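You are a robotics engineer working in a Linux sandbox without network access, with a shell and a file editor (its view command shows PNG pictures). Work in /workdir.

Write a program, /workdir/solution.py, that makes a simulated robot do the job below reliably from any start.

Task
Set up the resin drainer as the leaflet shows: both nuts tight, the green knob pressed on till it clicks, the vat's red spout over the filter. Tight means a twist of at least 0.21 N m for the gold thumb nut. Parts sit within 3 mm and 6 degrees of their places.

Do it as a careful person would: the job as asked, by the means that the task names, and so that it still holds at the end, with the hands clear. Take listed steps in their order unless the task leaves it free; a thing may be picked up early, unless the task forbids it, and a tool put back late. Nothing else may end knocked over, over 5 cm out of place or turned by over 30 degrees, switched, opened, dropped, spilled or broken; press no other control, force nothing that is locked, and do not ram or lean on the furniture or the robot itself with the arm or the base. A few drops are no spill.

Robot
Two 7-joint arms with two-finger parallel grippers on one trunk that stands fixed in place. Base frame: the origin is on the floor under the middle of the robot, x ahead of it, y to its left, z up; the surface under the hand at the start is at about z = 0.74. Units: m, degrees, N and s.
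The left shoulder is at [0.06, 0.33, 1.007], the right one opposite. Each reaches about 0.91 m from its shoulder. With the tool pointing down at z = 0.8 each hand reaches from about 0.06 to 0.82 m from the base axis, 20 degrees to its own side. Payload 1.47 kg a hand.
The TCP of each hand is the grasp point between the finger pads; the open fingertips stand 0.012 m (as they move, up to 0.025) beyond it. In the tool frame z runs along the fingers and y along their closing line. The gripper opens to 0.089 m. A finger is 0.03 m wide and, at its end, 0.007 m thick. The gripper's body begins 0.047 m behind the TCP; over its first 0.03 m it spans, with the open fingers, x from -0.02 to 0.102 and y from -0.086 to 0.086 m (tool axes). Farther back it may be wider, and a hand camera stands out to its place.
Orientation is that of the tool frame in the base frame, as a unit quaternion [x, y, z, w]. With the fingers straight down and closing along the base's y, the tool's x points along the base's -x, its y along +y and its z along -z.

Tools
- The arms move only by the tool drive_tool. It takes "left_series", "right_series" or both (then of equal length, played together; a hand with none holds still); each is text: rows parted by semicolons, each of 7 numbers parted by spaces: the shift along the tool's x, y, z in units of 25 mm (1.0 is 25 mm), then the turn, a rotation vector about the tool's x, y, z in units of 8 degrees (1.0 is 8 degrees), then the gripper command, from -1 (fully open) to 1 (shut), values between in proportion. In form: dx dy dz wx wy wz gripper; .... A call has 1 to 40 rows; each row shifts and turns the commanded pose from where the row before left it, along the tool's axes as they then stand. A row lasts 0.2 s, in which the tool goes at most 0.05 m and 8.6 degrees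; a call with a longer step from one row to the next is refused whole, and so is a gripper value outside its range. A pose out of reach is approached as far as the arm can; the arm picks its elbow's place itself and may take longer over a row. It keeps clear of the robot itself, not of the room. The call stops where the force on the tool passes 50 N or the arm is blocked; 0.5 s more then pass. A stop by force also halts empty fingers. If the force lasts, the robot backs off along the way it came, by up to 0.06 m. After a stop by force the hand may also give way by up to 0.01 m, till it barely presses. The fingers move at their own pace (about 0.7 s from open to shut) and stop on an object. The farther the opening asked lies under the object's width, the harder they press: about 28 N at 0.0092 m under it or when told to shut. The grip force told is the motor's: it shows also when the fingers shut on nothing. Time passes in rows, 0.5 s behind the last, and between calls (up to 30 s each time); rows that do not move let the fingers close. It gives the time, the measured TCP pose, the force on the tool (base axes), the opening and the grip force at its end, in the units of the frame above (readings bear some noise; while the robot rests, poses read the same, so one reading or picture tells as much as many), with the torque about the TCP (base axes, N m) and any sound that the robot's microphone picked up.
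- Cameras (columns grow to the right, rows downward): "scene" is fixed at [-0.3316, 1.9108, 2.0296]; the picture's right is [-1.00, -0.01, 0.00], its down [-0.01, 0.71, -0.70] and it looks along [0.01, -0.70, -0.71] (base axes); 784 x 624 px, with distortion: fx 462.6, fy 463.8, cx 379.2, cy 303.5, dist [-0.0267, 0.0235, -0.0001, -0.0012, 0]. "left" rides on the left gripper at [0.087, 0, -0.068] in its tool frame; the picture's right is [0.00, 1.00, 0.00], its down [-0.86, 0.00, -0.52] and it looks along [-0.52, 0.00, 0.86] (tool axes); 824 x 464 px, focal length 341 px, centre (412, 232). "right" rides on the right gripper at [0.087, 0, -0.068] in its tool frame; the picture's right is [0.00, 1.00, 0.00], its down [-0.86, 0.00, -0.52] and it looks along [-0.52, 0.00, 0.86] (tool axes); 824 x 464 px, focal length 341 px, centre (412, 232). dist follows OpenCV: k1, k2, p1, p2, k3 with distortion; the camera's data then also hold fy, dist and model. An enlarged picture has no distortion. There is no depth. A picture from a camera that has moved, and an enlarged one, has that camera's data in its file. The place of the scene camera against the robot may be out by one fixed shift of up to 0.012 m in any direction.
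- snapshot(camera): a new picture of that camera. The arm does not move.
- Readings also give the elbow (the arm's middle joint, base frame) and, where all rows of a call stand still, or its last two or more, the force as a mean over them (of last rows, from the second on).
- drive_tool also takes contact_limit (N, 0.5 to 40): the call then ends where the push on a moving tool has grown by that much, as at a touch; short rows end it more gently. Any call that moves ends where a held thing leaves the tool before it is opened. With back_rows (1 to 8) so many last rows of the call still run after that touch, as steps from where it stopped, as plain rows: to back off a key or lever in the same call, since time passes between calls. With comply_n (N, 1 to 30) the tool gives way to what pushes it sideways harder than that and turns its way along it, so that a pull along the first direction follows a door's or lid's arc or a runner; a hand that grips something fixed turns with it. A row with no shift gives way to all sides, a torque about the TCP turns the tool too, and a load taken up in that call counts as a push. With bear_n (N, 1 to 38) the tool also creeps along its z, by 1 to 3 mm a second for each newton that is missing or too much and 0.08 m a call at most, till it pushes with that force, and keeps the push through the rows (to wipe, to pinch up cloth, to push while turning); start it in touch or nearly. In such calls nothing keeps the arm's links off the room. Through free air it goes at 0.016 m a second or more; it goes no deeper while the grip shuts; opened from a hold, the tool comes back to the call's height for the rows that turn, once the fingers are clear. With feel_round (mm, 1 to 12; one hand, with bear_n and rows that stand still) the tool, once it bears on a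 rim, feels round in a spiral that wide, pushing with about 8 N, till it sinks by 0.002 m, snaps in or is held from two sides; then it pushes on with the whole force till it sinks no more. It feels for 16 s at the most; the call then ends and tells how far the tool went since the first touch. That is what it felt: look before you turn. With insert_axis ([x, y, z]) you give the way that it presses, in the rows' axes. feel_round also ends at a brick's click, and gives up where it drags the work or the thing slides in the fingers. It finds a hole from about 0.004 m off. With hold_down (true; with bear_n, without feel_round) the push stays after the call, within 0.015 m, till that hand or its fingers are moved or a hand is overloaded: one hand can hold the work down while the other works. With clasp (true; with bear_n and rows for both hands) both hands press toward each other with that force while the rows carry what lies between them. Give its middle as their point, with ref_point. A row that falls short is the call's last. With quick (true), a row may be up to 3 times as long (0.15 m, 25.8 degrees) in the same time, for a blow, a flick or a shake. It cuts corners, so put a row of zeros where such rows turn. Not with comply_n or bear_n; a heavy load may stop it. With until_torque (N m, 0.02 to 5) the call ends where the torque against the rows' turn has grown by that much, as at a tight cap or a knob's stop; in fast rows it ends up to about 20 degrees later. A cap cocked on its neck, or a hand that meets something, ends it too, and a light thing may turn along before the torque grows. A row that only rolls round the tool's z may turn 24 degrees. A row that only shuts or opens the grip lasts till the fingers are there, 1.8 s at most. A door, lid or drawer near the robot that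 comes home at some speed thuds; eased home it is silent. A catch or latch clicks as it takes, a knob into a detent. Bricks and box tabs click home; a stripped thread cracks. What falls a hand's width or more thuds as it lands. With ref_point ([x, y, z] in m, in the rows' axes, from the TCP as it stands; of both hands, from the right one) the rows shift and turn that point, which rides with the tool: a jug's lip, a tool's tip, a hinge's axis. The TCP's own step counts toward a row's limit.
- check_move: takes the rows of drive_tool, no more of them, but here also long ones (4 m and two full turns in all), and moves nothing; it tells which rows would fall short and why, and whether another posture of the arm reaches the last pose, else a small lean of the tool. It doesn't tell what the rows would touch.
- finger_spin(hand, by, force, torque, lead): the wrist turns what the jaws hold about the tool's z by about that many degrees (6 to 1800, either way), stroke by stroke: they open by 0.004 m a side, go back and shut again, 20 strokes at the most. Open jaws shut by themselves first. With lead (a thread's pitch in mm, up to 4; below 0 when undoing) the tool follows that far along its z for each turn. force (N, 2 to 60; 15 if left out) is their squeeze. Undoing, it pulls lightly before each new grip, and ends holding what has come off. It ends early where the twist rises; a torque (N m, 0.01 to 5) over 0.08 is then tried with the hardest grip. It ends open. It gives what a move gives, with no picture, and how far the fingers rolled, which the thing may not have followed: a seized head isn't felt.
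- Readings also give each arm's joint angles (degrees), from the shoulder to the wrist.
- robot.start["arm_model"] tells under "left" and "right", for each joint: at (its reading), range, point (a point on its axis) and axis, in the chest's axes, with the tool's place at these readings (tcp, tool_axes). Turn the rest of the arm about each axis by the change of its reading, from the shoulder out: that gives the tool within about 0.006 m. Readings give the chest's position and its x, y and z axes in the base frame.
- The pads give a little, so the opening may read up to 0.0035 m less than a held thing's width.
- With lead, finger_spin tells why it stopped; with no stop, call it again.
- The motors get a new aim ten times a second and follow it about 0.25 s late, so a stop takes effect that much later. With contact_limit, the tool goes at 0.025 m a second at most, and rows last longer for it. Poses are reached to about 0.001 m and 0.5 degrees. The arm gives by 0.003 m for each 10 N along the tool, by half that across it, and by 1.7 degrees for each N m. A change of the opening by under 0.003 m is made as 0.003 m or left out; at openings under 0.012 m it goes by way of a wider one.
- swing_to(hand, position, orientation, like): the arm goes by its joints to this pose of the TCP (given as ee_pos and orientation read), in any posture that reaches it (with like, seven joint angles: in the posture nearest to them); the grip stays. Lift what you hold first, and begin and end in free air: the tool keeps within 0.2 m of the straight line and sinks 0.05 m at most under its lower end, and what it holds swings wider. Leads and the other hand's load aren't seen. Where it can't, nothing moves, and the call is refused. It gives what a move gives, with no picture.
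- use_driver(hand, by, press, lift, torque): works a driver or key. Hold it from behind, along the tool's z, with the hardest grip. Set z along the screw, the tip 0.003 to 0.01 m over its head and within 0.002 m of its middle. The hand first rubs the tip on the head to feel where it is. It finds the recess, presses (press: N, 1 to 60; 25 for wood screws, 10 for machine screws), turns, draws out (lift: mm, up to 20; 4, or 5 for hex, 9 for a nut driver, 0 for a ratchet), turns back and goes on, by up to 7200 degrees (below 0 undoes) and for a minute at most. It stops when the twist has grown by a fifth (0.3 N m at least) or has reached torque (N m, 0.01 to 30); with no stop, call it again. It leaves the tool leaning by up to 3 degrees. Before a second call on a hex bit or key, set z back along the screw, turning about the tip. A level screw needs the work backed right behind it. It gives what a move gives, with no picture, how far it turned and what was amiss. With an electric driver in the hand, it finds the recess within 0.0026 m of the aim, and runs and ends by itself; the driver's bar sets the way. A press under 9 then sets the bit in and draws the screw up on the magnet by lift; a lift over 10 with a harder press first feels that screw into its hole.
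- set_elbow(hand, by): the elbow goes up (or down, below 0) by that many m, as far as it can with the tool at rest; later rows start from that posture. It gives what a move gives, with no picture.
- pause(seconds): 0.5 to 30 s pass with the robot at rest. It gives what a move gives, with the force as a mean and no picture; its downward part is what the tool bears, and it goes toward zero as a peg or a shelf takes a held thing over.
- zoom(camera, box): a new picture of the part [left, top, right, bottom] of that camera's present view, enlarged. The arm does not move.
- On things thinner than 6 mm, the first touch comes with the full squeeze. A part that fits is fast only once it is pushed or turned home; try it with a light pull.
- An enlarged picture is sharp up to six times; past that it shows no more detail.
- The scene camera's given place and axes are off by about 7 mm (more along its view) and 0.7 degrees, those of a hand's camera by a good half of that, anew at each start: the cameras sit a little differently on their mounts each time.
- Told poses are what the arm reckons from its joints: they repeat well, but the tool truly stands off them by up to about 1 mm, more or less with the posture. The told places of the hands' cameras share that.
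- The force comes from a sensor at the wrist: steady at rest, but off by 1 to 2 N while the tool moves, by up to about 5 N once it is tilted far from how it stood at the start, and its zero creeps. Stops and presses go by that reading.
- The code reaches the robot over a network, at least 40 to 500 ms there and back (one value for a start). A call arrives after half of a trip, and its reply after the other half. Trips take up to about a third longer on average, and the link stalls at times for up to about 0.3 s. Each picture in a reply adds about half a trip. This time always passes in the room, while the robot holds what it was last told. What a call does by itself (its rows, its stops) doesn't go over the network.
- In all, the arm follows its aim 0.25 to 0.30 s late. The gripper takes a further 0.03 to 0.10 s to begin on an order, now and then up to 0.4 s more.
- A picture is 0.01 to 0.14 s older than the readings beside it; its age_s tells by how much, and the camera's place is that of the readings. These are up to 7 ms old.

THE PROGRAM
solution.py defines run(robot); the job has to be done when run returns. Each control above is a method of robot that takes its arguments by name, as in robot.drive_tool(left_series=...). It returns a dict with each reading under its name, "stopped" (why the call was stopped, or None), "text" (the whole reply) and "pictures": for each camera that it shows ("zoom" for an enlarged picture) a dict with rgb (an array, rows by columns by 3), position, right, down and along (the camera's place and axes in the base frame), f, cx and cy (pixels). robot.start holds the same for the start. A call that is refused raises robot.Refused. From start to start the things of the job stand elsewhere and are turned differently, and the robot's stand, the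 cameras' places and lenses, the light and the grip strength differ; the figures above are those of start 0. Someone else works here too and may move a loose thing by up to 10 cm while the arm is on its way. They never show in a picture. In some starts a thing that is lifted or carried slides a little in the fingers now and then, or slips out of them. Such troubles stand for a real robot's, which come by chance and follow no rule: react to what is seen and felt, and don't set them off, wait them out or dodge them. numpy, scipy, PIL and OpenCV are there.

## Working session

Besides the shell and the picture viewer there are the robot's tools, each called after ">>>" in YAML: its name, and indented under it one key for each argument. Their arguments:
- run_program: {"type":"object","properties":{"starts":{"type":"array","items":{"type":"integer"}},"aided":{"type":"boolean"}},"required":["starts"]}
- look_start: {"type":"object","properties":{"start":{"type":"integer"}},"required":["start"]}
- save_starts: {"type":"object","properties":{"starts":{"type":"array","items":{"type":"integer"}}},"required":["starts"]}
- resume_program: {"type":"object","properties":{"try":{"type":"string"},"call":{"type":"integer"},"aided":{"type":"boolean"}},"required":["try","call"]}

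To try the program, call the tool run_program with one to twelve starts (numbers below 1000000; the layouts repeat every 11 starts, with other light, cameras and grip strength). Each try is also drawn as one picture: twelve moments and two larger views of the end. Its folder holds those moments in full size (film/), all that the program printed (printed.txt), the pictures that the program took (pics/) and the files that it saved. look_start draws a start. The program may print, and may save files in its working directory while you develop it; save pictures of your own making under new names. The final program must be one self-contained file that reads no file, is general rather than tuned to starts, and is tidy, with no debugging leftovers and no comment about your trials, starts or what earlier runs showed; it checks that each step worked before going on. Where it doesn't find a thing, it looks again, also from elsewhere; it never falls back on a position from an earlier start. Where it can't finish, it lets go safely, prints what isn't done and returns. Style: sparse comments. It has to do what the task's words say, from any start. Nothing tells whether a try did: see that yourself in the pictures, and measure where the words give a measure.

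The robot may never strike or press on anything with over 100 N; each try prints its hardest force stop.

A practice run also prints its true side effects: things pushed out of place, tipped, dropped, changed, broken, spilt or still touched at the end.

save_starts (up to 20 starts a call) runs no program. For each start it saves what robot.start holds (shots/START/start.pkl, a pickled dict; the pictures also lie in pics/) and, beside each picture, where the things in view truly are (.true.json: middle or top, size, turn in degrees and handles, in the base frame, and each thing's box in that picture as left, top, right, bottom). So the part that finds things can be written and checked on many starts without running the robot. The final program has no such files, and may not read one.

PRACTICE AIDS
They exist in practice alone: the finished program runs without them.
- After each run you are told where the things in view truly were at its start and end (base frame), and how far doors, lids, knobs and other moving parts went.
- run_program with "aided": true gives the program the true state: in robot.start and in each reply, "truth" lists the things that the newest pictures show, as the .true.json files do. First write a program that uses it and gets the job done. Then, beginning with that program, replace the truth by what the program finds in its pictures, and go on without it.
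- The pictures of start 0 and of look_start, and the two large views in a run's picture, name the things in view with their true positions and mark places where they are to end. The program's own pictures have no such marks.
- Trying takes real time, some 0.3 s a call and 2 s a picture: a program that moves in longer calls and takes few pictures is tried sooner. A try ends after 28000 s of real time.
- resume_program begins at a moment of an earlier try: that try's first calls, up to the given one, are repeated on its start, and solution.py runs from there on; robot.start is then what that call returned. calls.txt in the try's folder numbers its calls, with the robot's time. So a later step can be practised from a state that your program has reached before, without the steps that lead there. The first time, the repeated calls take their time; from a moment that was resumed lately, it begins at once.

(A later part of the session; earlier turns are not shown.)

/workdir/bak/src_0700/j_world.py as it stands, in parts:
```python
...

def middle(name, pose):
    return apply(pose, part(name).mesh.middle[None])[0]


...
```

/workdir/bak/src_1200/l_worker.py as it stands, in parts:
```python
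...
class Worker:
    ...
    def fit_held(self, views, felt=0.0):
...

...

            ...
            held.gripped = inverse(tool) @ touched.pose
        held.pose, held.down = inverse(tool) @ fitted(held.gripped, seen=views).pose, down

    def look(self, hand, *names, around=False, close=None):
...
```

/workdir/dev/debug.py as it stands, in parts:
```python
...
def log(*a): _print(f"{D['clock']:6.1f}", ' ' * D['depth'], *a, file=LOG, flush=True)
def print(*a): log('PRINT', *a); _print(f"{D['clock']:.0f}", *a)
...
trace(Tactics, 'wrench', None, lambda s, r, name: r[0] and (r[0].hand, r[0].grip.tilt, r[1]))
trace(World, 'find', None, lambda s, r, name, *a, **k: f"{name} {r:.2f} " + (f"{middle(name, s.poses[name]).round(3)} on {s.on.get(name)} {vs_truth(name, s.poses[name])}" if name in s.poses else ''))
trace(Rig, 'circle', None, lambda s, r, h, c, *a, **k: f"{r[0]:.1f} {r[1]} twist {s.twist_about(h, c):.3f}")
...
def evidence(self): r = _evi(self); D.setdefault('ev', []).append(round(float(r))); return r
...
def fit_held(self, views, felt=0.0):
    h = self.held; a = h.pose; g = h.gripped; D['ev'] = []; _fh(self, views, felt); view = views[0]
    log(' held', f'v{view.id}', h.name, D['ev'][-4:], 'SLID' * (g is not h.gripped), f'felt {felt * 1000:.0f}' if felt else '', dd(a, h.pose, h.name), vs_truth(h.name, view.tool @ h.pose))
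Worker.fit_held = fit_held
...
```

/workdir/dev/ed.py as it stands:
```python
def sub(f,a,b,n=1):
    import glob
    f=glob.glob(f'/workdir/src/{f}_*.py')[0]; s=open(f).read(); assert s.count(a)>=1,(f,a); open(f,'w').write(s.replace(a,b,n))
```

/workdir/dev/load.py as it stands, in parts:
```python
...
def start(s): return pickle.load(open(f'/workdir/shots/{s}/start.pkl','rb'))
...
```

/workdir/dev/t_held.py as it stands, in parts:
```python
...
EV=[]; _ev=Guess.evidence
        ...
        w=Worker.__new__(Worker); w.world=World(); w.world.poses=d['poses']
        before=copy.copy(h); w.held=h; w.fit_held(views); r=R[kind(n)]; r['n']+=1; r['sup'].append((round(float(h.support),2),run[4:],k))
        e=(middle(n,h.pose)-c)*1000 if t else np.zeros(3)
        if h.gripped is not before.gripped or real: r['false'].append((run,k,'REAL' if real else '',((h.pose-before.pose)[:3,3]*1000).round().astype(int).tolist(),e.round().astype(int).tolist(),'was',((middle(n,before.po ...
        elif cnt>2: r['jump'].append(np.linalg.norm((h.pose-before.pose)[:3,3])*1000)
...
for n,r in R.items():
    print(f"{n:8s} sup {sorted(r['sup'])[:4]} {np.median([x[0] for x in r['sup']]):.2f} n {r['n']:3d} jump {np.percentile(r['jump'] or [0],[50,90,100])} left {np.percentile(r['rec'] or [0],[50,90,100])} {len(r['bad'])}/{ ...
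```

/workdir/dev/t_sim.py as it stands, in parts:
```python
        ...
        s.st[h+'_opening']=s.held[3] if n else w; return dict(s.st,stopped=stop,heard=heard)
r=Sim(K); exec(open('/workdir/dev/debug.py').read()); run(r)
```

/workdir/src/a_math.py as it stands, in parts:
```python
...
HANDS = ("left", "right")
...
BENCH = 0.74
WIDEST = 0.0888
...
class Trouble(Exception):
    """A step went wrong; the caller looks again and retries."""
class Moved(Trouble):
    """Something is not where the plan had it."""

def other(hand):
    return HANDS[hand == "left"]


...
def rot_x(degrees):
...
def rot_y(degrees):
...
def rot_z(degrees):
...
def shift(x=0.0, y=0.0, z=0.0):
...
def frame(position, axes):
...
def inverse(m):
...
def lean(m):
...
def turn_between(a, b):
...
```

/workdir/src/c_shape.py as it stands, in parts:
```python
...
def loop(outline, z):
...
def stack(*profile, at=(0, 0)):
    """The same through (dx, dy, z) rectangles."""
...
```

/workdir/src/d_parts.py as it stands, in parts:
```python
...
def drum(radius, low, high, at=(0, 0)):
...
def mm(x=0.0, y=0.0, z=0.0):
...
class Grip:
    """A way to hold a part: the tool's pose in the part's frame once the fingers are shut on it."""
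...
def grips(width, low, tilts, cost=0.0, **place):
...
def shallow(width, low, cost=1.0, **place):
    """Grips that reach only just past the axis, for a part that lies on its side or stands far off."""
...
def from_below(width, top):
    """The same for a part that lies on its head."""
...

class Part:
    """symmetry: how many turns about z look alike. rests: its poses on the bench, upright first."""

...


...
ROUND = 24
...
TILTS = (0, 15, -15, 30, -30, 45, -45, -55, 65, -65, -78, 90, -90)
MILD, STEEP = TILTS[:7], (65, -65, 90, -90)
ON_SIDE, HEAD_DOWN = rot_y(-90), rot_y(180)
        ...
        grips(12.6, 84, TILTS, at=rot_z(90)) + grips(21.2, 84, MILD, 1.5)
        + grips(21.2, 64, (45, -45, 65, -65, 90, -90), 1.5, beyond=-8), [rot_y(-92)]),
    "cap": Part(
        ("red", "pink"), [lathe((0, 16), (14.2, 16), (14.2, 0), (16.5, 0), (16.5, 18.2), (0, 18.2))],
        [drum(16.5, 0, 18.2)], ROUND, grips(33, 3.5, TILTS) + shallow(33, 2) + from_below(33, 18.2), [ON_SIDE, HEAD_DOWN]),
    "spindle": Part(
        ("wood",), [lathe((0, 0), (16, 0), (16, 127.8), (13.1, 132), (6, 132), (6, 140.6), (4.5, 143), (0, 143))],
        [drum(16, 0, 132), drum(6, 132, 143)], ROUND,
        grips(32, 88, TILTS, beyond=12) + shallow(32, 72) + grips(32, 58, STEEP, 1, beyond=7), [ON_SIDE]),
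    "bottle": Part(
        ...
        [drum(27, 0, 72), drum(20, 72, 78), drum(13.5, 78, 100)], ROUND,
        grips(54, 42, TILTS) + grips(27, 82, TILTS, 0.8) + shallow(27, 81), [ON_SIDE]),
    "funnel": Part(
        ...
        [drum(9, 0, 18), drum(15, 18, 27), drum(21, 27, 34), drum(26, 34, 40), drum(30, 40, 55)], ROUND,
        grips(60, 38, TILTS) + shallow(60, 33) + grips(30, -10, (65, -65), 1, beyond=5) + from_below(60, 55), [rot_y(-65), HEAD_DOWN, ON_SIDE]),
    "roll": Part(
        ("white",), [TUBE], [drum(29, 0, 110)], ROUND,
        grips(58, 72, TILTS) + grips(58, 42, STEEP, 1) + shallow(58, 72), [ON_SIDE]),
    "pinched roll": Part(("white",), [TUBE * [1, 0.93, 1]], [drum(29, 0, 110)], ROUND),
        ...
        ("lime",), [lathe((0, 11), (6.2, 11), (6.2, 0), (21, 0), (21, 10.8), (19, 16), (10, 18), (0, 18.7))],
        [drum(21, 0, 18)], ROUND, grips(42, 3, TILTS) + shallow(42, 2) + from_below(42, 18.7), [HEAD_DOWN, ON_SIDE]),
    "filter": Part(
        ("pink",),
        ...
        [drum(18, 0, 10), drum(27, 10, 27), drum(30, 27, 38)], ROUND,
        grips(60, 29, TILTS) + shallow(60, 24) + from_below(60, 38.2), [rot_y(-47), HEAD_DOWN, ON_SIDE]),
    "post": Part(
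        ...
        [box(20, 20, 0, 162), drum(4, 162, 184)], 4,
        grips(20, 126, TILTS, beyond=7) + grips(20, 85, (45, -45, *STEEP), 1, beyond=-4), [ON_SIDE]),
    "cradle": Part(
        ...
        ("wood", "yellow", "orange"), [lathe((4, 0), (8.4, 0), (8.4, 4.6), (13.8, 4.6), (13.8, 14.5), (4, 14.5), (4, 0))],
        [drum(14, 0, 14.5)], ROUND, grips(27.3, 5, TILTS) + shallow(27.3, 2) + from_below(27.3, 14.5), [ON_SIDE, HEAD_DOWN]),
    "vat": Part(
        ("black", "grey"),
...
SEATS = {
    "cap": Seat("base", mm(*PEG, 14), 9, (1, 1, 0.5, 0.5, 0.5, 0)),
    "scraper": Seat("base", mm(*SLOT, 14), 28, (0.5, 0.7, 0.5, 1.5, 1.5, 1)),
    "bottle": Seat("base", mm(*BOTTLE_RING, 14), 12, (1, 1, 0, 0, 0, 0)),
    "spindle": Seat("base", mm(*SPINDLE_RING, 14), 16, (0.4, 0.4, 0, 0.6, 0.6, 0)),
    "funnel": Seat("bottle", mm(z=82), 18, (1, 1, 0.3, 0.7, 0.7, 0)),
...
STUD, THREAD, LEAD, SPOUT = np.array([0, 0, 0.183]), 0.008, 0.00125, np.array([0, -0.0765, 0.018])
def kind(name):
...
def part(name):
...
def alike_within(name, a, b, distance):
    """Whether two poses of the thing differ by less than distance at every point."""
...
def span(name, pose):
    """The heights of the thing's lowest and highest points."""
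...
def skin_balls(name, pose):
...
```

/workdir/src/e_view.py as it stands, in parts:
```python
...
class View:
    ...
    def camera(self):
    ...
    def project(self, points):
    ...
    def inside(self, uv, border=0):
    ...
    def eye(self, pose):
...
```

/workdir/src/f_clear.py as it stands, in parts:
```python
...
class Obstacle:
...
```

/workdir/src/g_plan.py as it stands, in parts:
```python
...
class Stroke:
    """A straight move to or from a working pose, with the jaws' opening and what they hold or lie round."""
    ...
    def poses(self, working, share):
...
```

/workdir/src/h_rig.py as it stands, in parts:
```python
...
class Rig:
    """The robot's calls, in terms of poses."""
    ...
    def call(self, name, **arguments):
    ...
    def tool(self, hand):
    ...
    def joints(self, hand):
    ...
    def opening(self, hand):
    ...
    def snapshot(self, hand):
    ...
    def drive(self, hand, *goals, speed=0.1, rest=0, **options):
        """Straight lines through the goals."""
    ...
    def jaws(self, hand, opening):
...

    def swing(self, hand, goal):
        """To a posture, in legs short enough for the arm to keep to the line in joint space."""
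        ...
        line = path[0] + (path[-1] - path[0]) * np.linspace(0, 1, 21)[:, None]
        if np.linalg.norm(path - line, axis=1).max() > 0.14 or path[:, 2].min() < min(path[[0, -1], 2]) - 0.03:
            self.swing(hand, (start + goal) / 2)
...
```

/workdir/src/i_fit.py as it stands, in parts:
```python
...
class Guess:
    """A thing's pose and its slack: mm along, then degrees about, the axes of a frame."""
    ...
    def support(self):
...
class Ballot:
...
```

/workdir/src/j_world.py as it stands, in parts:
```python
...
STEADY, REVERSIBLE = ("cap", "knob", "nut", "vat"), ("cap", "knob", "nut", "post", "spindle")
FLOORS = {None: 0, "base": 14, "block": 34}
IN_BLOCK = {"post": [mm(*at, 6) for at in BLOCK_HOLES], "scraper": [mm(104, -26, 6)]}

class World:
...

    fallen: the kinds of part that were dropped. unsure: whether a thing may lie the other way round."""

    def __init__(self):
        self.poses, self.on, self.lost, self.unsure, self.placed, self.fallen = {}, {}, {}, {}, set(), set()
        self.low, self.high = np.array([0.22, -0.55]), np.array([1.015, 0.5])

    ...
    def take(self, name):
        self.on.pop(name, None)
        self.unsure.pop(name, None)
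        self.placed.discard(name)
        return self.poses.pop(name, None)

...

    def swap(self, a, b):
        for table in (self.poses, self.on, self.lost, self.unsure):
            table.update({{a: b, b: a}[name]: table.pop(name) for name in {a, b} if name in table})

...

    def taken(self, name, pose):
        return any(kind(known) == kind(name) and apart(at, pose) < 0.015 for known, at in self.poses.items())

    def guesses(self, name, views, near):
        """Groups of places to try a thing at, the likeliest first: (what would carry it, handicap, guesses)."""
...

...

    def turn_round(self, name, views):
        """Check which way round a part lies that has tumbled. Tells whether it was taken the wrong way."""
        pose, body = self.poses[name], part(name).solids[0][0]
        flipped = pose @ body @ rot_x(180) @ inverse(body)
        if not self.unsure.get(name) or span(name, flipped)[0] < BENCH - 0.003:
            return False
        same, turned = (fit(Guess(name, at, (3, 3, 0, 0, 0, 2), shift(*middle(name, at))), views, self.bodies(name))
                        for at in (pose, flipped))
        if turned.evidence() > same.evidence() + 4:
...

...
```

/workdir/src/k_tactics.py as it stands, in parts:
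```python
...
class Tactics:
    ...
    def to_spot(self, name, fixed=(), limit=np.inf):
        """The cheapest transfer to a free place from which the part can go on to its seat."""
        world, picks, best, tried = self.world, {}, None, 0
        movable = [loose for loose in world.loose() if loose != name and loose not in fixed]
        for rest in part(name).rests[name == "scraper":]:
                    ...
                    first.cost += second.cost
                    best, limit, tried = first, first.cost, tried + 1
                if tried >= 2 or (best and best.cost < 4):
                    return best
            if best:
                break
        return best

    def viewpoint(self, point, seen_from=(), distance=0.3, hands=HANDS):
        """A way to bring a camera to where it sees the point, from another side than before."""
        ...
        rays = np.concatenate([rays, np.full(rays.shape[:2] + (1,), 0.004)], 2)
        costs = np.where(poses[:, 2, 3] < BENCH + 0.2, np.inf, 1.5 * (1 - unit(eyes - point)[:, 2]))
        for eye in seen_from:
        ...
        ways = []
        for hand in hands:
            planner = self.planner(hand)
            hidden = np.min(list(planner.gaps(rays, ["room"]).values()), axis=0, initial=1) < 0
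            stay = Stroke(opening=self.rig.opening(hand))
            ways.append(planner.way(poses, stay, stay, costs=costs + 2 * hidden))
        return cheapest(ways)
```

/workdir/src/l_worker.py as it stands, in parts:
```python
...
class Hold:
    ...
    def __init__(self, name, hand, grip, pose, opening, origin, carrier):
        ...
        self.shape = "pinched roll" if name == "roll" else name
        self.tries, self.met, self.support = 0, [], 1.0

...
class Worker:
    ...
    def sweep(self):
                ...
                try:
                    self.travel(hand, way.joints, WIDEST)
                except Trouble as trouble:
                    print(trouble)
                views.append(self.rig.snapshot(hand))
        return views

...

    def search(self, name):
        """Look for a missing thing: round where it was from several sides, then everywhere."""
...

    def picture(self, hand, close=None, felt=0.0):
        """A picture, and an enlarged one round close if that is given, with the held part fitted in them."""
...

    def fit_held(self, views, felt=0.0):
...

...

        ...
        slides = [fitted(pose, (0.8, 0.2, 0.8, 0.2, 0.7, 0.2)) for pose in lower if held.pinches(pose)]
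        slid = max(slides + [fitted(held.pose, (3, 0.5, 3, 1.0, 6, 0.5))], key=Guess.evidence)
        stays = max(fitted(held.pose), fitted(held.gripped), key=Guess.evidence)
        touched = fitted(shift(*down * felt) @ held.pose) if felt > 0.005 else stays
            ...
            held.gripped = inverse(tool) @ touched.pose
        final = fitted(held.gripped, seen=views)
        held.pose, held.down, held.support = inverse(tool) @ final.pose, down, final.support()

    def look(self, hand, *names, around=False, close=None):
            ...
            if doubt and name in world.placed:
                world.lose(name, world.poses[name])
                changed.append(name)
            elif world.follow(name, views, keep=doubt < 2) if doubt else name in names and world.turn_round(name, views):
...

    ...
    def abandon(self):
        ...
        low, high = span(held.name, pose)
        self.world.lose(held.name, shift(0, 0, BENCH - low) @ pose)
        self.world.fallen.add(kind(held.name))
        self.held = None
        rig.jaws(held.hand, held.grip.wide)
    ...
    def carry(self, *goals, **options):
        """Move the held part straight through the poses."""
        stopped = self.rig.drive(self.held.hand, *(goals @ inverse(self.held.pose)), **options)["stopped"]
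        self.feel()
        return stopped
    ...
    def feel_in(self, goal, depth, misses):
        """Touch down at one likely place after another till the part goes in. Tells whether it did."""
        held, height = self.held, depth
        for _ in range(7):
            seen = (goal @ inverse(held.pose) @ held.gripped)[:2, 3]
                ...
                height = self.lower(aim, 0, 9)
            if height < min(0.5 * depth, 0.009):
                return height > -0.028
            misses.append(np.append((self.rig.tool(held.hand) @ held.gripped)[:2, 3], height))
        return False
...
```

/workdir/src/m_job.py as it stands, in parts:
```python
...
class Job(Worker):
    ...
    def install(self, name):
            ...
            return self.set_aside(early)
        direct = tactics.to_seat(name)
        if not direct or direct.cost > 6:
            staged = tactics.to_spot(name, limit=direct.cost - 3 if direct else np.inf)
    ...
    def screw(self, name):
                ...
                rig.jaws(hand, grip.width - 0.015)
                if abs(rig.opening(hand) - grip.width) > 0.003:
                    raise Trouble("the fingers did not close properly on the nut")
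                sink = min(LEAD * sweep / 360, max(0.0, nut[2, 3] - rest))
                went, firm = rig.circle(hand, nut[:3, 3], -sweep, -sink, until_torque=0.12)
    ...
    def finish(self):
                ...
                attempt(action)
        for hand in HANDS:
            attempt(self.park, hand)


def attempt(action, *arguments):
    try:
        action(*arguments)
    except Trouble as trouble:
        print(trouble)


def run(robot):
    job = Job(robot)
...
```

View /tmp/m.png

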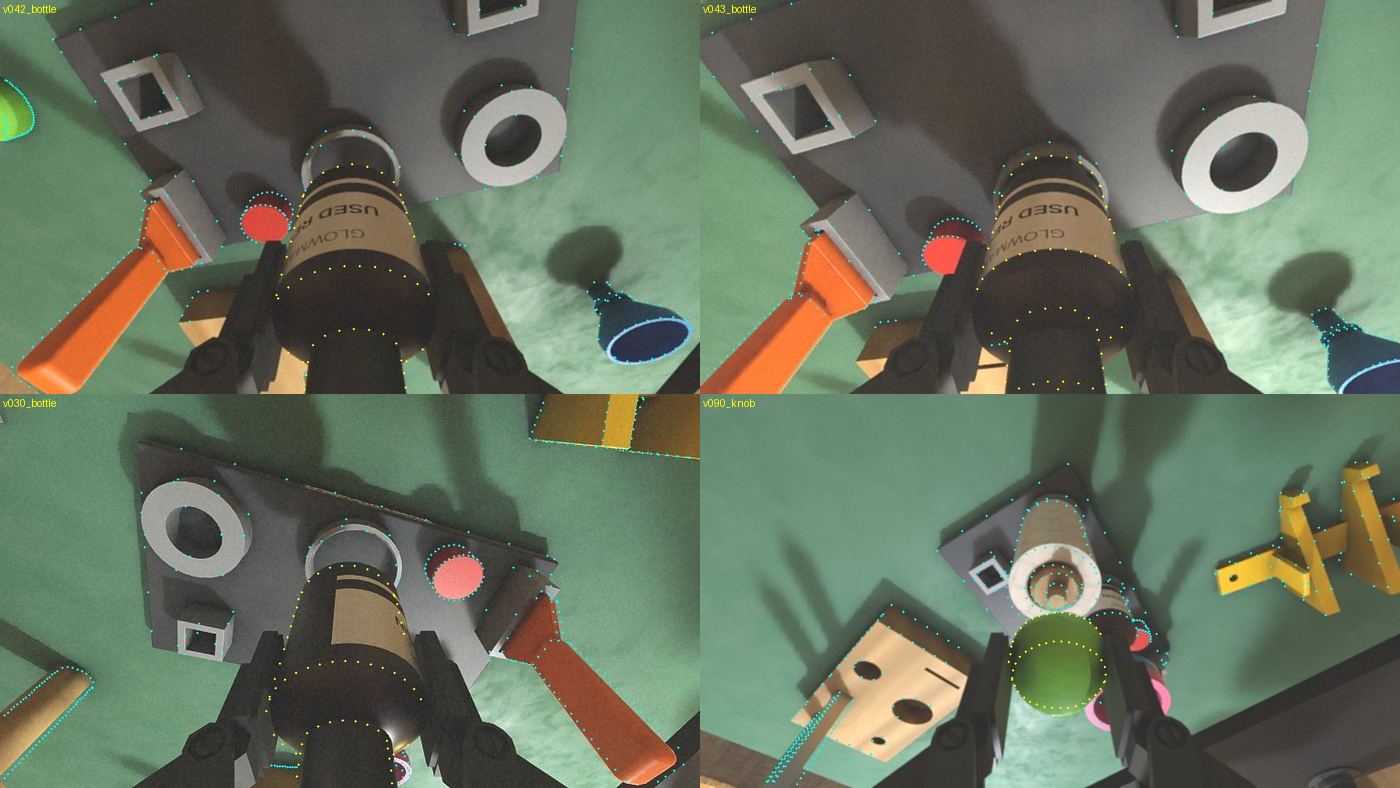

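```bash
cd /workdir && cat > /tmp/e2.py <<'E'
exec(open('/workdir/dev/ed.py').read())
sub('l','''self.tries, self.met, self.support = 0, [], 1.0''','''self.tries, self.met = 0, []''')
sub('l','''        slid = max(slides + [fitted(held.pose, (3, 0.5, 3, 1.0, 6, 0.5))], key=Guess.evidence)
''','''        turned = mm(z=12) @ rot_y([0, 15, -15, 30, -30]) @ mm(z=-12) @ held.pose
        slid = max(slides + [fitted(pose, (3, 0.5, 3, 1.0, 6, 0.5)) for pose in turned], key=Guess.evidence)
''')
sub('l','''        final = fitted(held.gripped, seen=views)
        held.pose, held.down, held.support = inverse(tool) @ final.pose, down, final.support()
''','''        held.pose, held.down = inverse(tool) @ fitted(held.gripped, seen=views).pose, down
''')
sub('l','''        stopped = self.rig.drive(self.held.hand, *(goals @ inverse(self.held.pose)), **options)["stopped"]
''','''        if np.linalg.norm(turn_between(self.here(), goals[0])) > np.radians(14):
            raise Moved(f"the {kind(self.held.name)} has turned in the fingers")
        stopped = self.rig.drive(self.held.hand, *(goals @ inverse(self.held.pose)), **options)["stopped"]
''')
sub('l','''            if height < min(0.5 * depth, 0.009):
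                return height > -0.028
''','''            if height < leeway:
                self.picture(held.hand)
                off = inverse(goal) @ self.here()
                return -0.028 < off[2, 3] < leeway + 0.001 and np.linalg.norm(off[:2, 3]) < 0.008 and lean(off) < 8
''')
sub('l','''        held, height = self.held, depth
''','''        held, height, leeway = self.held, depth, np.clip(depth / 4, 0.003, 0.009)
''')
sub('l','''            world.lose(name, world.poses[name])
            raise Moved(f"the {kind(name)} is not seen to sit right")''','''            world.drop(name, world.poses[name])
            raise Moved(f"the {kind(name)} is not seen to sit right")''')
sub('l','''        self.world.lose(held.name, shift(0, 0, BENCH - low) @ pose)
        self.world.fallen.add(kind(held.name))
''','''        self.world.drop(held.name, shift(0, 0, BENCH - low) @ pose)
''')
s=open('/workdir/src/l_worker.py').read()
a,b=s.index('    def search(self, name):'),s.index('    def picture(self')
s=s[:a]+'''    def views_round(self, point, distance):
        """Pictures of a place from three sides."""
        views = []
        for _ in range(3):
            way = self.tactics.viewpoint(point, [view.camera[:3, 3] for view in views], distance)
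            if way:
                attempt(self.travel, way.hand, way.joints, WIDEST)
                views.append(self.rig.snapshot(way.hand))
        return views

    def search(self, name):
        """Look for a missing thing round where it was, then everywhere, and look closely at what is found."""
        world, last, views = self.world, self.world.lost[name], []
        for near in [None] if last is None else [middle(name, last), None]:
            views += self.sweep() if near is None else self.views_round(np.array([*near[:2], near[2] / 2 + BENCH / 2]), 0.33)
            if world.find(name, views, near, 0.4, anyhow=True):
                spot = middle(name, world.poses[name])
                world.lose(name, world.poses[name])
                close = self.views_round(spot, 0.23 + part(name).mesh.radius / 2)
                if world.find(name, close if len(close) > 2 else close + views, spot, 0.55, anyhow=True):
                    return
                views, world.lost[name] = views + close, last
        raise Trouble(f"the {kind(name)} is nowhere to be seen")

'''+s[b:]
open('/workdir/src/l_worker.py','w').write(s)
sub('l','''                try:
                    self.travel(hand, way.joints, WIDEST)
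                except Trouble as trouble:
                    print(trouble)
''','''                attempt(self.travel, hand, way.joints, WIDEST)
''')
sub('m','''def attempt(action, *arguments):
    try:
        action(*arguments)
    except Trouble as trouble:
        print(trouble)


''','')
sub('a','''def other(hand):''','''def attempt(action, *arguments):
    try:
        action(*arguments)
    except Trouble as trouble:
        print(trouble)


def other(hand):''')
sub('k','''poses[:, 2, 3] < BENCH + 0.2, np.inf''','''poses[:, 2, 3] < BENCH + distance - 0.12, np.inf''')
sub('k','''    def viewpoint(self, point, seen_from=(), distance=0.3, hands=HANDS):''','''    def viewpoint(self, point, seen_from, distance):''')
sub('k','''        for hand in hands:
            planner = self.planner(hand)
            hidden''','''        for hand in HANDS:
            planner = self.planner(hand)
            hidden''')
sub('k','''            stay = Stroke(opening=self.rig.opening(hand))
            ways.append(planner.way(poses, stay, stay, costs=costs + 2 * hidden))''','''            ways.append(planner.way(poses, Stroke(), Stroke(), costs=costs + 2 * hidden))''')
sub('k','''        """The cheapest transfer to a free place from which the part can go on to its seat."""
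        world, picks, best, tried = self.world, {}, None, 0
''','''        """The cheapest transfer to a free place from which the part can go on to its seat, failing that to any."""
        world, picks, best, tried, halfway = self.world, {}, None, 0, []
''')
sub('k','''                    best, limit, tried = first, first.cost, tried + 1
''','''                    best, limit, tried = first, first.cost, tried + 1
                elif first:
                    first.cost += lean(rest) / 30
                    halfway.append(first)
''')
sub('k','''            if best:
                break
        return best
''','''            if best:
                return best
        return cheapest(halfway) if np.isinf(limit) else None
''')
sub('m','''        direct = tactics.to_seat(name)
        if not direct''','''        direct = None if name in world.askew else tactics.to_seat(name)
        if not direct''')
sub('m','''                if abs(rig.opening(hand) - grip.width) > 0.003:
                    raise''','''                if abs(rig.opening(hand) - grip.width) > 0.003:
                    world.drop(name, nut)
                    raise''')
# world
sub('j','''FLOORS = {None: 0, "base": 14, "block": 34}
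''','')
sub('j','''    fallen: the kinds of part that were dropped. unsure: whether a thing may lie the other way round."""
''','''    fallen: the kinds of part that were dropped. askew: the parts that don't lie flat on the bench.
    unsure: whether a thing may lie the other way round."""
''')
sub('j','''        self.poses, self.on, self.lost, self.unsure, self.placed, self.fallen = {}, {}, {}, {}, set(), set()
''','''        self.poses, self.on, self.lost, self.unsure, self.askew = {}, {}, {}, {}, {}
        self.placed, self.fallen = set(), set()
''')
sub('j','''        self.on.pop(name, None)
        self.unsure.pop(name, None)
''','''        for table in (self.on, self.unsure, self.askew):
            table.pop(name, None)
''')
sub('j','''    def swap(self, a, b):
        for table in (self.poses, self.on, self.lost, self.unsure):''','''    def drop(self, name, pose):
        self.lose(name, pose)
        self.fallen.add(kind(name))

    def swap(self, a, b):
        for table in (self.poses, self.on, self.lost, self.unsure, self.askew):''')
s=open('/workdir/src/j_world.py').read()
a,b=s.index('    def guesses(self'),s.index('    def turn_round(')
s=s[:a]+'''    def guesses(self, name, views, near, anyhow):
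        """Groups of places to try a thing at, the likeliest first: (what would carry it, handicap, guesses)."""
        thing, last = part(name), self.lost.get(name)
        parent = SEATS[name].parent if name in SEATS else None
        if last is not None and (parent in self.placed or parent == "base" and parent in self.poses):
            seats = shift(0, 0, np.linspace(0, THREAD, 3 if kind(name) == "nut" else 1)) @ self.seat(name)
            yield parent, 0.0, [Guess(name, seat, (2, 2, 2, 1.5, 1.5, 2), seat) for seat in seats]
        if kind(name) in IN_BLOCK and "block" in self.poses:
            places = [self.poses["block"] @ turn @ at for turn in rot_z([0, 180]) for at in IN_BLOCK[kind(name)]]
            yield "block", 0.0, [Guess(name, pose, (1.5, 1.5, 0, 1.5, 1.5, 2), pose) for pose in places]
        cells = CORNER + np.stack(np.mgrid[:CELLS[0], :CELLS[1]], -1) * CELL
        allowed = ((cells > self.low) & (cells < self.high - 0.01)).all(2)
        if near is not None:
            allowed &= np.linalg.norm(cells - near[:2], axis=2) < 0.16
        ballot, slack = Ballot(views, thing.colours, self.poses), max(6, 90 * thing.mesh.radius)
        for k, rest in enumerate(thing.rests):
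            places = [pose for score, pose in ballot.candidates(name, rest, allowed, 8) if score > 0.1]
            if name == "vat":
                places = [pose @ rot_z(turn) for pose in places[:3] for turn in (0, 180)]
            handicap = 0.03 if anyhow or kind(name) in self.fallen else 0.3 if kind(name) in STEADY else 0.06
            yield None, handicap * (k > 0), [Guess(name, pose, (slack, slack, 0, 0, 0, 4), shift(*middle(name, pose)))
                                             for pose in places]
        if anyhow and parent and allowed.any():
            places = ballot.tumbles(name, cells[allowed], 10)
            places += [flipped(name, pose) for pose in places if kind(name) in REVERSIBLE]
            turn = min(9.0, 0.25 / thing.mesh.radius)
            rough = [fit(Guess(name, pose, (3, 3, 3, turn, turn, turn), shift(*middle(name, pose))), views, self.bodies(), 0.004)
                     for pose in places]
            yield None, ASKEW, [Guess(name, guess.pose, (2, 2, 2, 5, 5, 5), shift(*guess.origin)) for guess in rough
                                if self.borne(name, guess.pose)]

    def find(self, name, views, near=None, enough=0.6, anyhow=False):
        """Look for a thing anywhere on the bench, or round near; with anyhow, also askew. Notes its pose if found."""
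        self.take(name)
        best, found, others = enough, None, self.bodies()
        tumbled = anyhow or kind(name) in self.fallen
        for carrier, handicap, group in self.guesses(name, views, near, anyhow):
            for guess in group:
                if (best < 0.97 or anyhow) and (carrier or not self.overlaps(name, guess.pose)):
                    score = self.judge(fit(guess, views, others, 0.004), views) - handicap
                    if score > best and not (carrier and self.taken(name, guess.pose)):
                        best, found = score, (guess.pose, carrier, handicap == ASKEW)
            if best > (0.97 if tumbled else 0.85) and not anyhow:
                break
        if not found:
            return 0.0
        self.poses[name], self.on[name], self.askew[name] = found
        self.lost.pop(name, None)
        self.unsure[name] = (tumbled or lean(found[0]) > 10) and kind(name) in REVERSIBLE and not self.on[name]
        self.turn_round(name, views)
        if self.on[name] not in (None, "block") and self.sits(name):
            self.placed.add(name)
        return best

'''+s[b:]
open('/workdir/src/j_world.py','w').write(s)
sub('m','name in world.askew else','world.askew.get(name) else')
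sub('j','''askew: the parts that don't lie flat on the bench.
    unsure''','''askew: whether a part leans or lies on something.
    unsure''')
sub('j','''        pose, body = self.poses[name], part(name).solids[0][0]
        flipped = pose @ body @ rot_x(180) @ inverse(body)
        if not self.unsure.get(name) or span(name, flipped)[0] < BENCH - 0.003:
            return False
        same, turned = (fit(Guess(name, at, (3, 3, 0, 0, 0, 2), shift(*middle(name, at))), views, self.bodies(name))
                        for at in (pose, flipped))''','''        pose = self.poses[name]
        if not self.unsure.get(name) or span(name, flipped(name, pose))[0] < BENCH - 0.003:
            return False
        same, turned = (fit(Guess(name, at, (3, 3, 0, 0, 0, 2), shift(*middle(name, at))), views, self.bodies(name))
                        for at in (pose, flipped(name, pose)))''')
sub('j','''    def taken(self''','''    def borne(self, name, pose):
        """Whether the part, lying so, would touch the bench or a known thing and sink into neither."""
        balls = skin_balls(name, pose)[None]
        gaps = [Obstacle(part(known).solids, at).gaps(balls)[0] for known, at in self.poses.items()]
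        return span(name, pose)[0] > BENCH - 0.004 and min(span(name, pose)[0] - BENCH, *gaps) < 0.006

    def taken(self''')
sub('j','''IN_BLOCK =''','''ASKEW = 0.08
IN_BLOCK =''')
sub('d','''def middle(name, pose):''','''def flipped(name, pose):
    """The pose with the thing's body in the same place, but the other way round."""
    body = part(name).solids[0][0]
    return pose @ body @ rot_x(180) @ inverse(body)


def middle(name, pose):''')
sub('d','''class Part:''','''def all_round(width, z, at=np.eye(4)):
    """Grips from any side that reach just past a point on the axis, for a part that lies askew."""
    return [Grip(width, -6, 0, 4.5, at @ mm(z=z) @ rot_y(turn)) for turn in range(0, 360, 20)]


class Part:''')
sub('d','''        + grips(21.2, 64, (45, -45, 65, -65, 90, -90), 1.5, beyond=-8), [rot_y(-92)]),''','''        + grips(21.2, 64, (45, -45, 65, -65, 90, -90), 1.5, beyond=-8)
        + all_round(21.2, 90) + all_round(12.6, 90, rot_z(90)), [rot_y(-92)]),''')
sub('d','''        [drum(16.5, 0, 18.2)], ROUND, grips(33, 3.5, TILTS) + shallow(33, 2) + from_below(33, 18.2), [ON_SIDE, HEAD_DOWN]),''','''        [drum(16.5, 0, 18.2)], ROUND,
        grips(33, 3.5, TILTS) + shallow(33, 2) + from_below(33, 18.2) + all_round(33, 9), [ON_SIDE, HEAD_DOWN]),''')
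sub('d','''grips(32, 58, STEEP, 1, beyond=7), [ON_SIDE]),''','''grips(32, 58, STEEP, 1, beyond=7) + all_round(32, 50),
        [ON_SIDE]),''')
sub('d','''shallow(27, 81), [ON_SIDE]),''','''shallow(27, 81) + all_round(54, 35), [ON_SIDE]),''')
sub('d','''grips(30, -10, (65, -65), 1, beyond=5) + from_below(60, 55), [rot_y(-65), HEAD_DOWN, ON_SIDE]),''','''grips(30, -10, (65, -65), 1, beyond=5)
        + from_below(60, 55) + all_round(60, 50), [rot_y(-65), HEAD_DOWN, ON_SIDE]),''')
sub('d','''shallow(58, 72), [ON_SIDE]),''','''shallow(58, 72) + all_round(58, 45), [ON_SIDE]),''')
sub('d','''        [drum(21, 0, 18)], ROUND, grips(42, 3, TILTS) + shallow(42, 2) + from_below(42, 18.7), [HEAD_DOWN, ON_SIDE]),''','''        [drum(21, 0, 18)], ROUND,
        grips(42, 3, TILTS) + shallow(42, 2) + from_below(42, 18.7) + all_round(42, 6), [HEAD_DOWN, ON_SIDE]),''')
sub('d','''from_below(60, 38.2), [rot_y(-47), HEAD_DOWN, ON_SIDE]),''','''from_below(60, 38.2) + all_round(60, 32.5),
        [rot_y(-47), HEAD_DOWN, ON_SIDE]),''')
sub('d','''1, beyond=-4), [ON_SIDE]),''','''1, beyond=-4) + all_round(20, 70),
        [ON_SIDE]),''')
sub('d','''        [drum(14, 0, 14.5)], ROUND, grips(27.3, 5, TILTS) + shallow(27.3, 2) + from_below(27.3, 14.5), [ON_SIDE, HEAD_DOWN]),''','''        [drum(14, 0, 14.5)], ROUND,
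        grips(27.3, 5, TILTS) + shallow(27.3, 2) + from_below(27.3, 14.5) + all_round(27.3, 9.5), [ON_SIDE, HEAD_DOWN]),''')
open('/workdir/src/i_fit.py','a').write('''
    def tumbles(self, name, cells, count):
        """Poses over the cells, however turned, in which the thing's skin lies on its colour in the pictures."""
        mesh, rng = part(name).mesh, np.random.default_rng(0)
        maps = [np.log(cv2.GaussianBlur(sheet[..., 0] + 0.25 * (1 - sheet[..., 1]) + 0.1, (0, 0), 1.0) / 0.35)
                for sheet in self.sheets]

        def votes(points):
            total = 0.0
            for view, image in zip(self.views, maps):
                uv, depth = view.project(points)
                at = np.clip(uv + 0.5, 0, view.size - 1).astype(int)
                total = total + image[at[..., 1], at[..., 0]] * (view.inside(uv) & (depth > 0.03))
            return total

        grid = np.concatenate([loop(cells, BENCH + z) for z in np.arange(0.005, 0.25, 0.008)])
        odds = votes(grid)
        odds = np.exp(2.5 * np.minimum(odds - np.sort(odds)[-min(60, len(odds))], 0))
        skin, size = part(name).skin[::2] - mesh.middle, 2400
        turns = Rotation.random(size, random_state=0).as_matrix()
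        centres = grid[rng.choice(len(grid), size, p=odds / odds.sum())]
        centres = centres - 0.6 * np.einsum("nij,nj->ni", turns, skin[rng.integers(len(skin), size=size)])
        scores = np.full(size, -np.inf)
        for step in range(70):
            stride = np.exp(rng.uniform(np.log(0.0006), np.log(0.012), (len(scores), 1)))
            turned = Rotation.from_rotvec(rng.normal(size=centres.shape) * 1.5 * stride / mesh.radius).as_matrix() @ turns
            moved = centres + rng.normal(size=centres.shape) * stride
            points = skin @ turned.transpose(0, 2, 1)
            moved[:, 2] = np.maximum(moved[:, 2], BENCH - points[..., 2].min(1))
            new = votes(points + moved[:, None]).mean(1)
            better = new > scores
            turns[better], centres[better], scores[better] = turned[better], moved[better], new[better]
            keep = np.argsort(-scores)[:max(250, int(0.93 * len(scores)))]
            turns, centres, scores = turns[keep], centres[keep], scores[keep]
        found = []
        for centre, turn in zip(centres, turns):
            pose = frame(centre, turn) @ shift(*-mesh.middle)
            if len(found) < count and not any(alike_within(name, pose, known, 0.008) for known in found):
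                found.append(pose)
        return found
''')
sub('h','''    def swing(self, hand, goal):''','''    def swing(self, hand, goal, splits=2):''')
s=open('/workdir/src/h_rig.py').read()
a=s.index('        if np.linalg.norm(path - line')
s=s[:a]+'''        wide = np.linalg.norm(path - line, axis=1).max() > 0.14 or path[:, 2].min() < min(path[[0, -1], 2]) - 0.03
        if not wide:
            pose = chain.tool(goal)
            try:
                reply = self.call("swing_to", hand=hand, position=pose[:3, 3].tolist(), like=goal.tolist(),
                                  orientation=Rotation.from_matrix(pose[:3, :3]).as_quat().tolist())
            except Trouble:
                if not splits:
                    raise
            else:
                if reply["stopped"]:
                    raise Trouble(f"the {hand} arm stopped: {reply['stopped']}")
                return
        for posture in ((start + goal) / 2, goal):
            self.swing(hand, posture, splits - (not wide))
'''
open('/workdir/src/h_rig.py','w').write(s)
E
cp -r src bak/src_1230 && python3 /tmp/e2.py && sed -i "s/ r\['sup'\].append((round(float(h.support),2),run\[4:\],k))/ r['sup'].append((0,0,0))/; s/ sup {sorted(r\['sup'\])\[:4\]} {np.median(\[x\[0\] for x in r\['sup'\]\]):.2f}//" dev/t_held.py && export OMP_NUM_THREADS=1 && (python3 dev/t_held.py 025_{22..27} -q > /tmp/h1.txt 2>&1 & python3 dev/t_held.py 025_{28..32} -q > /tmp/h2.txt 2>&1; wait; cat /tmp/h1.txt /tmp/h2.txt | grep -v "jump" | cut -c1-200)
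```

```text
     ('025_22', 14, '', [0, 0, 2], [0, 0, 1], 'was', [2, 0, 0], [161, 59])
     ('025_23', 55, '', [1, 0, 3], [0, 0, 0], 'was', [-1, 0, -3], [104, -31])
     ('025_22', 20, '', [0, 0, 4], [-2, 0, 1], 'was', [-2, 0, -3], [62, 44])
     ('025_23', 113, '', [1, 0, 8], [-2, 1, 6], 'was', [0, 1, 0], [70, 54])
     ('025_24', 88, '', [-2, 0, 4], [-1, 0, 1], 'was', [1, 0, -2], [79, 58])
     ('025_22', 25, '', [0, 0, 1], [-2, -1, 2], 'was', [-1, -1, 1], [55, 39])
     ('025_24', 13, '', [-2, -1, 1], [-2, -1, 2], 'was', [-1, 0, 0], [52, 41])
     ('025_26', 14, '', [1, 1, -4], [0, 0, 0], 'was', [-1, -1, 4], [42, 18])
     ('025_27', 19, '', [1, 0, 3], [-1, -1, 2], 'was', [-1, -1, 0], [52, 34])
     ('025_23', 26, '', [0, -1, -1], [2, 0, -1], 'was', [1, 0, 0], [65, 50])
     ('025_24', 22, '', [1, -1, 6], [1, 0, 1], 'was', [0, 0, -5], [66, 47])
     ('025_22', 43, '', [2, 0, 7], [0, 0, 8], 'was', [-2, 0, 1], [55, 11])
     ('025_25', 30, '', [-2, 1, 2], [-1, 0, -1], 'was', [0, -1, -4], [87, 32])
     ('025_25', 69, '', [1, 0, -1], [0, 1, -1], 'was', [-1, 1, 0], [132, 115])
     ('025_22', 83, '', [1, -2, -2], [3, -1, -1], 'was', [0, 0, 1], [30, 19])
     ('025_22', 84, '', [-1, 0, 2], [0, -2, 0], 'was', [3, -1, -1], [56, 41])
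     ('025_22', 86, '', [-1, 0, 0], [0, -2, 1], 'was', [1, -2, 0], [61, 44])
     ('025_23', 94, '', [1, 0, -2], [2, 0, -1], 'was', [0, 0, 0], [26, 15])
     ('025_23', 95, '', [-1, 0, -6], [4, 0, -4], 'was', [2, 0, 0], [48, 21])
     ('025_24', 77, '', [2, 0, -1], [1, 0, -2], 'was', [-1, 0, -1], [67, 51])
     ('025_26', 71, '', [1, 0, -4], [-1, 0, 0], 'was', [-2, 0, 5], [47, 1])
     ('025_26', 89, '', [-2, 1, -1], [-3, 2, 1], 'was', [-3, 2, 2], [10, -2])
     ('025_26', 90, '', [0, 0, -2], [1, 2, 0], 'was', [-3, 2, 0], [12, 5])
     ('025_26', 96, '', [1, 0, 1], [0, 2, 0], 'was', [1, 2, 0], [16, 7])
     ('025_26', 172, '', [0, -1, 0], [0, 0, -1], 'was', [0, 1, 0], [92, 75])
     ('025_23', 121, '', [0, 1, 0], [-1, 0, 0], 'was', [-2, -1, 0], [240, 161])
     ('025_23', 122, '', [-1, 0, -1], [-2, 1, 0], 'was', [-1, 1, 1], [232, 159])
     ('025_23', 123, '', [0, 0, 1], [-2, 1, 0], 'was', [-2, 1, -1], [229, 155])
     ('025_23', 183, '', [-2, 1, 8], [-2, 1, 1], 'was', [0, 0, -7], [166, 25])
     ('025_28', 14, '', [1, 0, -6], [3, 1, -1], 'was', [-3, 0, 3], [50, 35])
     ('025_29', 14, '', [-2, -1, 2], [-2, -1, 3], 'was', [1, 0, 1], [53, 42])
     ('025_30', 13, '', [0, 1, 2], [-1, 0, 2], 'was', [-1, 0, 1], [56, 39])
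     ('025_32', 13, '', [-3, 1, -2], [-1, 1, 0], 'was', [1, 0, 1], [54, 38])
     ('025_32', 14, '', [1, 0, -2], [0, 0, -1], 'was', [-1, 0, 1], [55, 41])
     ('025_32', 30, '', [2, 1, 0], [-1, 1, 1], 'was', [-3, -1, 1], [65, 44])
     ('025_28', 53, '', [10, 0, 6], [5, 0, 3], 'was', [0, 0, 0], [114, 97])
     ('025_30', 69, '', [1, 1, -3], [0, 0, 1], 'was', [-1, -1, 3], [109, 85])
     ('025_29', 77, '', [0, -1, -3], [2, -2, -1], 'was', [1, -1, 0], [49, 22])
     ('025_31', 73, '', [1, 0, 0], [1, -1, 0], 'was', [0, -1, 0], [39, 24])
     ('025_30', 54, '', [0, -1, 2], [0, 0, 0], 'was', [0, 1, -2], [106, 91])
     ('025_32', 93, '', [-2, 0, 2], [-2, 0, 2], 'was', [0, 0, -1], [91, 73])
     ('025_28', 110, '', [1, 0, 0], [0, 0, -1], 'was', [0, 0, -1], [57, 42])
     ('025_30', 139, '', [4, 0, -2], [-1, -1, 0], 'was', [-3, -1, 2], [59, 27])
```

```bash
cd /workdir && grep -n "def fit_held" -A26 src/l_worker.py && grep -c "def tumbles" src/i_fit.py && grep -n "def views_round" src/l_worker.py
```

```text
111:    def fit_held(self, views, felt=0.0):
112-        """Follow the part in the fingers, where it may have slid down or turned. felt: how much too early it touched."""
113-        held, others, tool = self.held, self.world.bodies(), views[0].tool
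114-        pads, snug = tool @ shift(0, 0, 0.012), (0.7, 0.3, 0.25, 0.4, 1.0, 0.4)
115-
116-        def fitted(pose, slack=snug, seen=views[:1]):
117-            return fit(Guess(held.shape, tool @ pose, slack, pads), seen, others)
118-
119-        down = unit(-tool[2, :3] * [1, 0, 1])
120-        ways = [down] if down @ held.down > 0.98 else [down, unit(down + held.down), held.down]
121-        lower = [shift(*way * drop) @ held.pose for way in ways for drop in np.arange(0.003, 0.048, 0.0025)]
122-        slides = [fitted(pose, (0.8, 0.2, 0.8, 0.2, 0.7, 0.2)) for pose in lower if held.pinches(pose)]
123-        turned = mm(z=12) @ rot_y([0, 15, -15, 30, -30]) @ mm(z=-12) @ held.pose
124-        slid = max(slides + [fitted(pose, (3, 0.5, 3, 1.0, 6, 0.5)) for pose in turned], key=Guess.evidence)
125-        stays = max(fitted(held.pose), fitted(held.gripped), key=Guess.evidence)
126-        touched = fitted(shift(*down * felt) @ held.pose) if felt > 0.005 else stays
127-        if slid.evidence() > stays.evidence() + 7 + 0.08 * abs(stays.evidence()):
128-            held.gripped = inverse(tool) @ slid.pose
129-        elif touched.evidence() > stays.evidence():
130-            held.gripped = inverse(tool) @ touched.pose
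131-        held.pose, held.down = inverse(tool) @ fitted(held.gripped, seen=views).pose, down
132-
133-    def look(self, hand, *names, around=False, close=None):
134-        """Bring the named things up to date, and with around also check the others that are in view."""
135-        world, views = self.world, self.picture(hand, close)
136-        changed = []
137-        for name in dict.fromkeys([*names, *(world.poses if around else ())]):
1
76:    def views_round(self, point, distance):
```

```bash
cd /workdir && cat > /tmp/e3.py <<'E'
s=open('/workdir/src/l_worker.py').read()
a,b=s.index('        lower = [shift(*way * drop)'),s.index('        held.pose, held.down = inverse(tool)')
s=s[:a]+'''        lower = [shift(*way * drop) @ held.pose for way in ways for drop in np.arange(0.003, 0.048, 0.0025)]
        loose, stays = (3, 0.5, 3, 1.0, 6, 0.5), max(fitted(pose).evidence() for pose in (held.pose, held.gripped))
        changes = [(1.0, fitted(pose, (0.8, 0.2, 0.8, 0.2, 0.7, 0.2))) for pose in lower if held.pinches(pose)]
        changes += [(3.5 if turn else 1.8, fitted(mm(z=12) @ rot_y(turn) @ mm(z=-12) @ held.pose, loose))
                    for turn in (0, 15, -15, 30, -30)]
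        changes += [(0.0, fitted(shift(*down * felt) @ held.pose))] if felt > 0.005 else []
        merits = [guess.evidence() - doubt * (7 + 0.08 * abs(stays)) for doubt, guess in changes]
        if max(merits) > stays:
            held.gripped = inverse(tool) @ changes[np.argmax(merits)][1].pose
'''+s[b:]
open('/workdir/src/l_worker.py','w').write(s)
E
python3 /tmp/e3.py && python3 - <<'E'
s=open('/workdir/dev/t_held.py').read()
s=s.replace("before=copy.copy(h); w.held=h;","before=copy.copy(h); w.held=h; EV.clear();").replace("EV[-3:-1]))","(max(EV[:2]),max(EV[2:]))))")
open('/workdir/dev/t_held.py','w').write(s)
s=open('/workdir/dev/debug.py').read()
s=s.replace("h.name, D['ev'][-4:], 'SLID'","h.name, [max(D['ev'][:2]), max(D['ev'][2:])], 'SLID'")
s=s.replace('''on {s.on.get(name)} {vs_truth''','''on {s.on.get(name)}{' ASKEW' * bool(s.askew.get(name))} {D.pop('jd', '')} {vs_truth''')
s+='''
_judge = World.judge; _guesses = World.guesses
def guesses(self, *a):
    D['jd'] = []
    for c, h, g in _guesses(self, *a):
        D['jd'].append(0); yield c, h, g
def judge(self, g, v):
    r = _judge(self, g, v)
    if D.get('jd'): D['jd'][-1] = max(D['jd'][-1], round(float(r), 2))
    return r
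World.guesses, World.judge = guesses, judge
'''
open('/workdir/dev/debug.py','w').write(s)
E
cat > dev/drops.py <<'E'
# practice only: open the jaws on purpose to rehearse the recovery
DROP = dict(rng=None, seen=set(), count=0, when=None)
def drop_now(job):
    h, rig = job.held, job.rig; asked = rig.asked[h.hand]; DROP['when'] = None
    log('PRINT DROP', h.name, (job.here()[:3, 3] * 1000).round())
    rig.jaws(h.hand, h.grip.wide + 0.01); rig.jaws(h.hand, asked)
_pick0 = Worker.pick
def pick0(self, name, way):
    if DROP['rng'] is None: DROP['rng'] = np.random.default_rng(int(self.rig.robot.start['pictures']['left']['rgb'].sum()))
    _pick0(self, name, way); rng = DROP['rng']
    if name not in DROP['seen'] and DROP['count'] < MAXDROPS and rng.random() < PDROP.get(kind(name), PDROP['']):
        DROP['count'] += 1; DROP['when'] = rng.choice(['lift', 'swing', 'hover'], p=[0.2, 0.55, 0.25])
    DROP['seen'].add(name)
    if DROP['when'] == 'lift': drop_now(self); self.feel()
Worker.pick = pick0
_swing0 = Rig.swing
def swing0(self, hand, goal, splits=2):
    job = D['job']
    if DROP['when'] == 'swing' and job.held and job.held.hand == hand and DROP['rng'].random() < 0.7:
        DROP['when'] = None; s = DROP['rng'].uniform(0.2, 1); _swing0(self, hand, self.joints(hand) * (1 - s) + goal * s); drop_now(job); return
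    _swing0(self, hand, goal, splits)
Rig.swing = swing0
_hover0 = Worker.hover
def hover0(self, *a):
    way = _hover0(self, *a)
    if DROP['when']: drop_now(self); self.feel()
    return way
Worker.hover = hover0
MAXDROPS, PDROP = 4, {'': 0.35, 'cradle': 0.2, 'vat': 0.2}
E
cat dev/build.py; export OMP_NUM_THREADS=1; (python3 dev/t_held.py 025_{22..27} -q > /tmp/h1.txt 2>&1 & python3 dev/t_held.py 025_{28..32} -q > /tmp/h2.txt 2>&1; wait; cat /tmp/h1.txt /tmp/h2.txt | grep -v "jump" | cut -c1-200)
```

```text
import glob,sys
parts=[open(f).read() for f in sorted(glob.glob('/workdir/src/[a-y]_*.py'))]
parts+=[open(f).read() for f in sys.argv[1:]]
open('/workdir/solution.py','w').write('\n\n'.join(p.rstrip('\n')+'\n' for p in parts))
     ('025_22', 14, '', [0, 0, 2], [0, 0, 1], 'was', [2, 0, 0], (59, 161))
     ('025_23', 55, '', [1, 0, 3], [0, 0, 0], 'was', [-1, 0, -3], (-31, 104))
     ('025_22', 20, '', [0, 0, 4], [-2, 0, 1], 'was', [-2, 0, -3], (44, 62))
     ('025_26', 14, '', [1, 1, -4], [0, 0, 0], 'was', [-1, -1, 4], (18, 42))
     ('025_22', 43, '', [3, 0, 6], [0, 0, 7], 'was', [-2, 0, 1], (11, 55))
     ('025_25', 30, '', [-2, 1, 2], [-1, 0, -1], 'was', [0, -1, -4], (32, 87))
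     ('025_26', 71, '', [1, 0, -4], [-1, 0, 0], 'was', [-2, 0, 5], (1, 47))
     ('025_26', 92, '', [-3, 0, -1], [-2, 2, 1], 'was', [-2, 2, 2], (-11, 18))
     ('025_23', 121, '', [0, 1, 0], [-1, 0, 0], 'was', [-2, -1, 0], (161, 240))
     ('025_23', 122, '', [-1, 0, -1], [-2, 1, 0], 'was', [-1, 1, 1], (159, 232))
     ('025_23', 123, '', [0, 0, 1], [-2, 1, 0], 'was', [-2, 1, -1], (155, 229))
     ('025_23', 183, '', [-2, 1, 8], [-2, 1, 1], 'was', [0, 0, -7], (25, 166))
     ('025_29', 77, '', [0, -1, -2], [2, -2, 0], 'was', [1, -1, 0], (22, 49))
     ('025_30', 54, '', [0, -1, 2], [0, 0, 0], 'was', [0, 1, -2], (91, 106))
     ('025_32', 93, '', [-2, 0, 2], [-2, 0, 2], 'was', [0, 0, -1], (73, 91))
     ('025_30', 139, '', [3, 0, -2], [-1, -1, 1], 'was', [-3, -1, 2], (27, 59))
```

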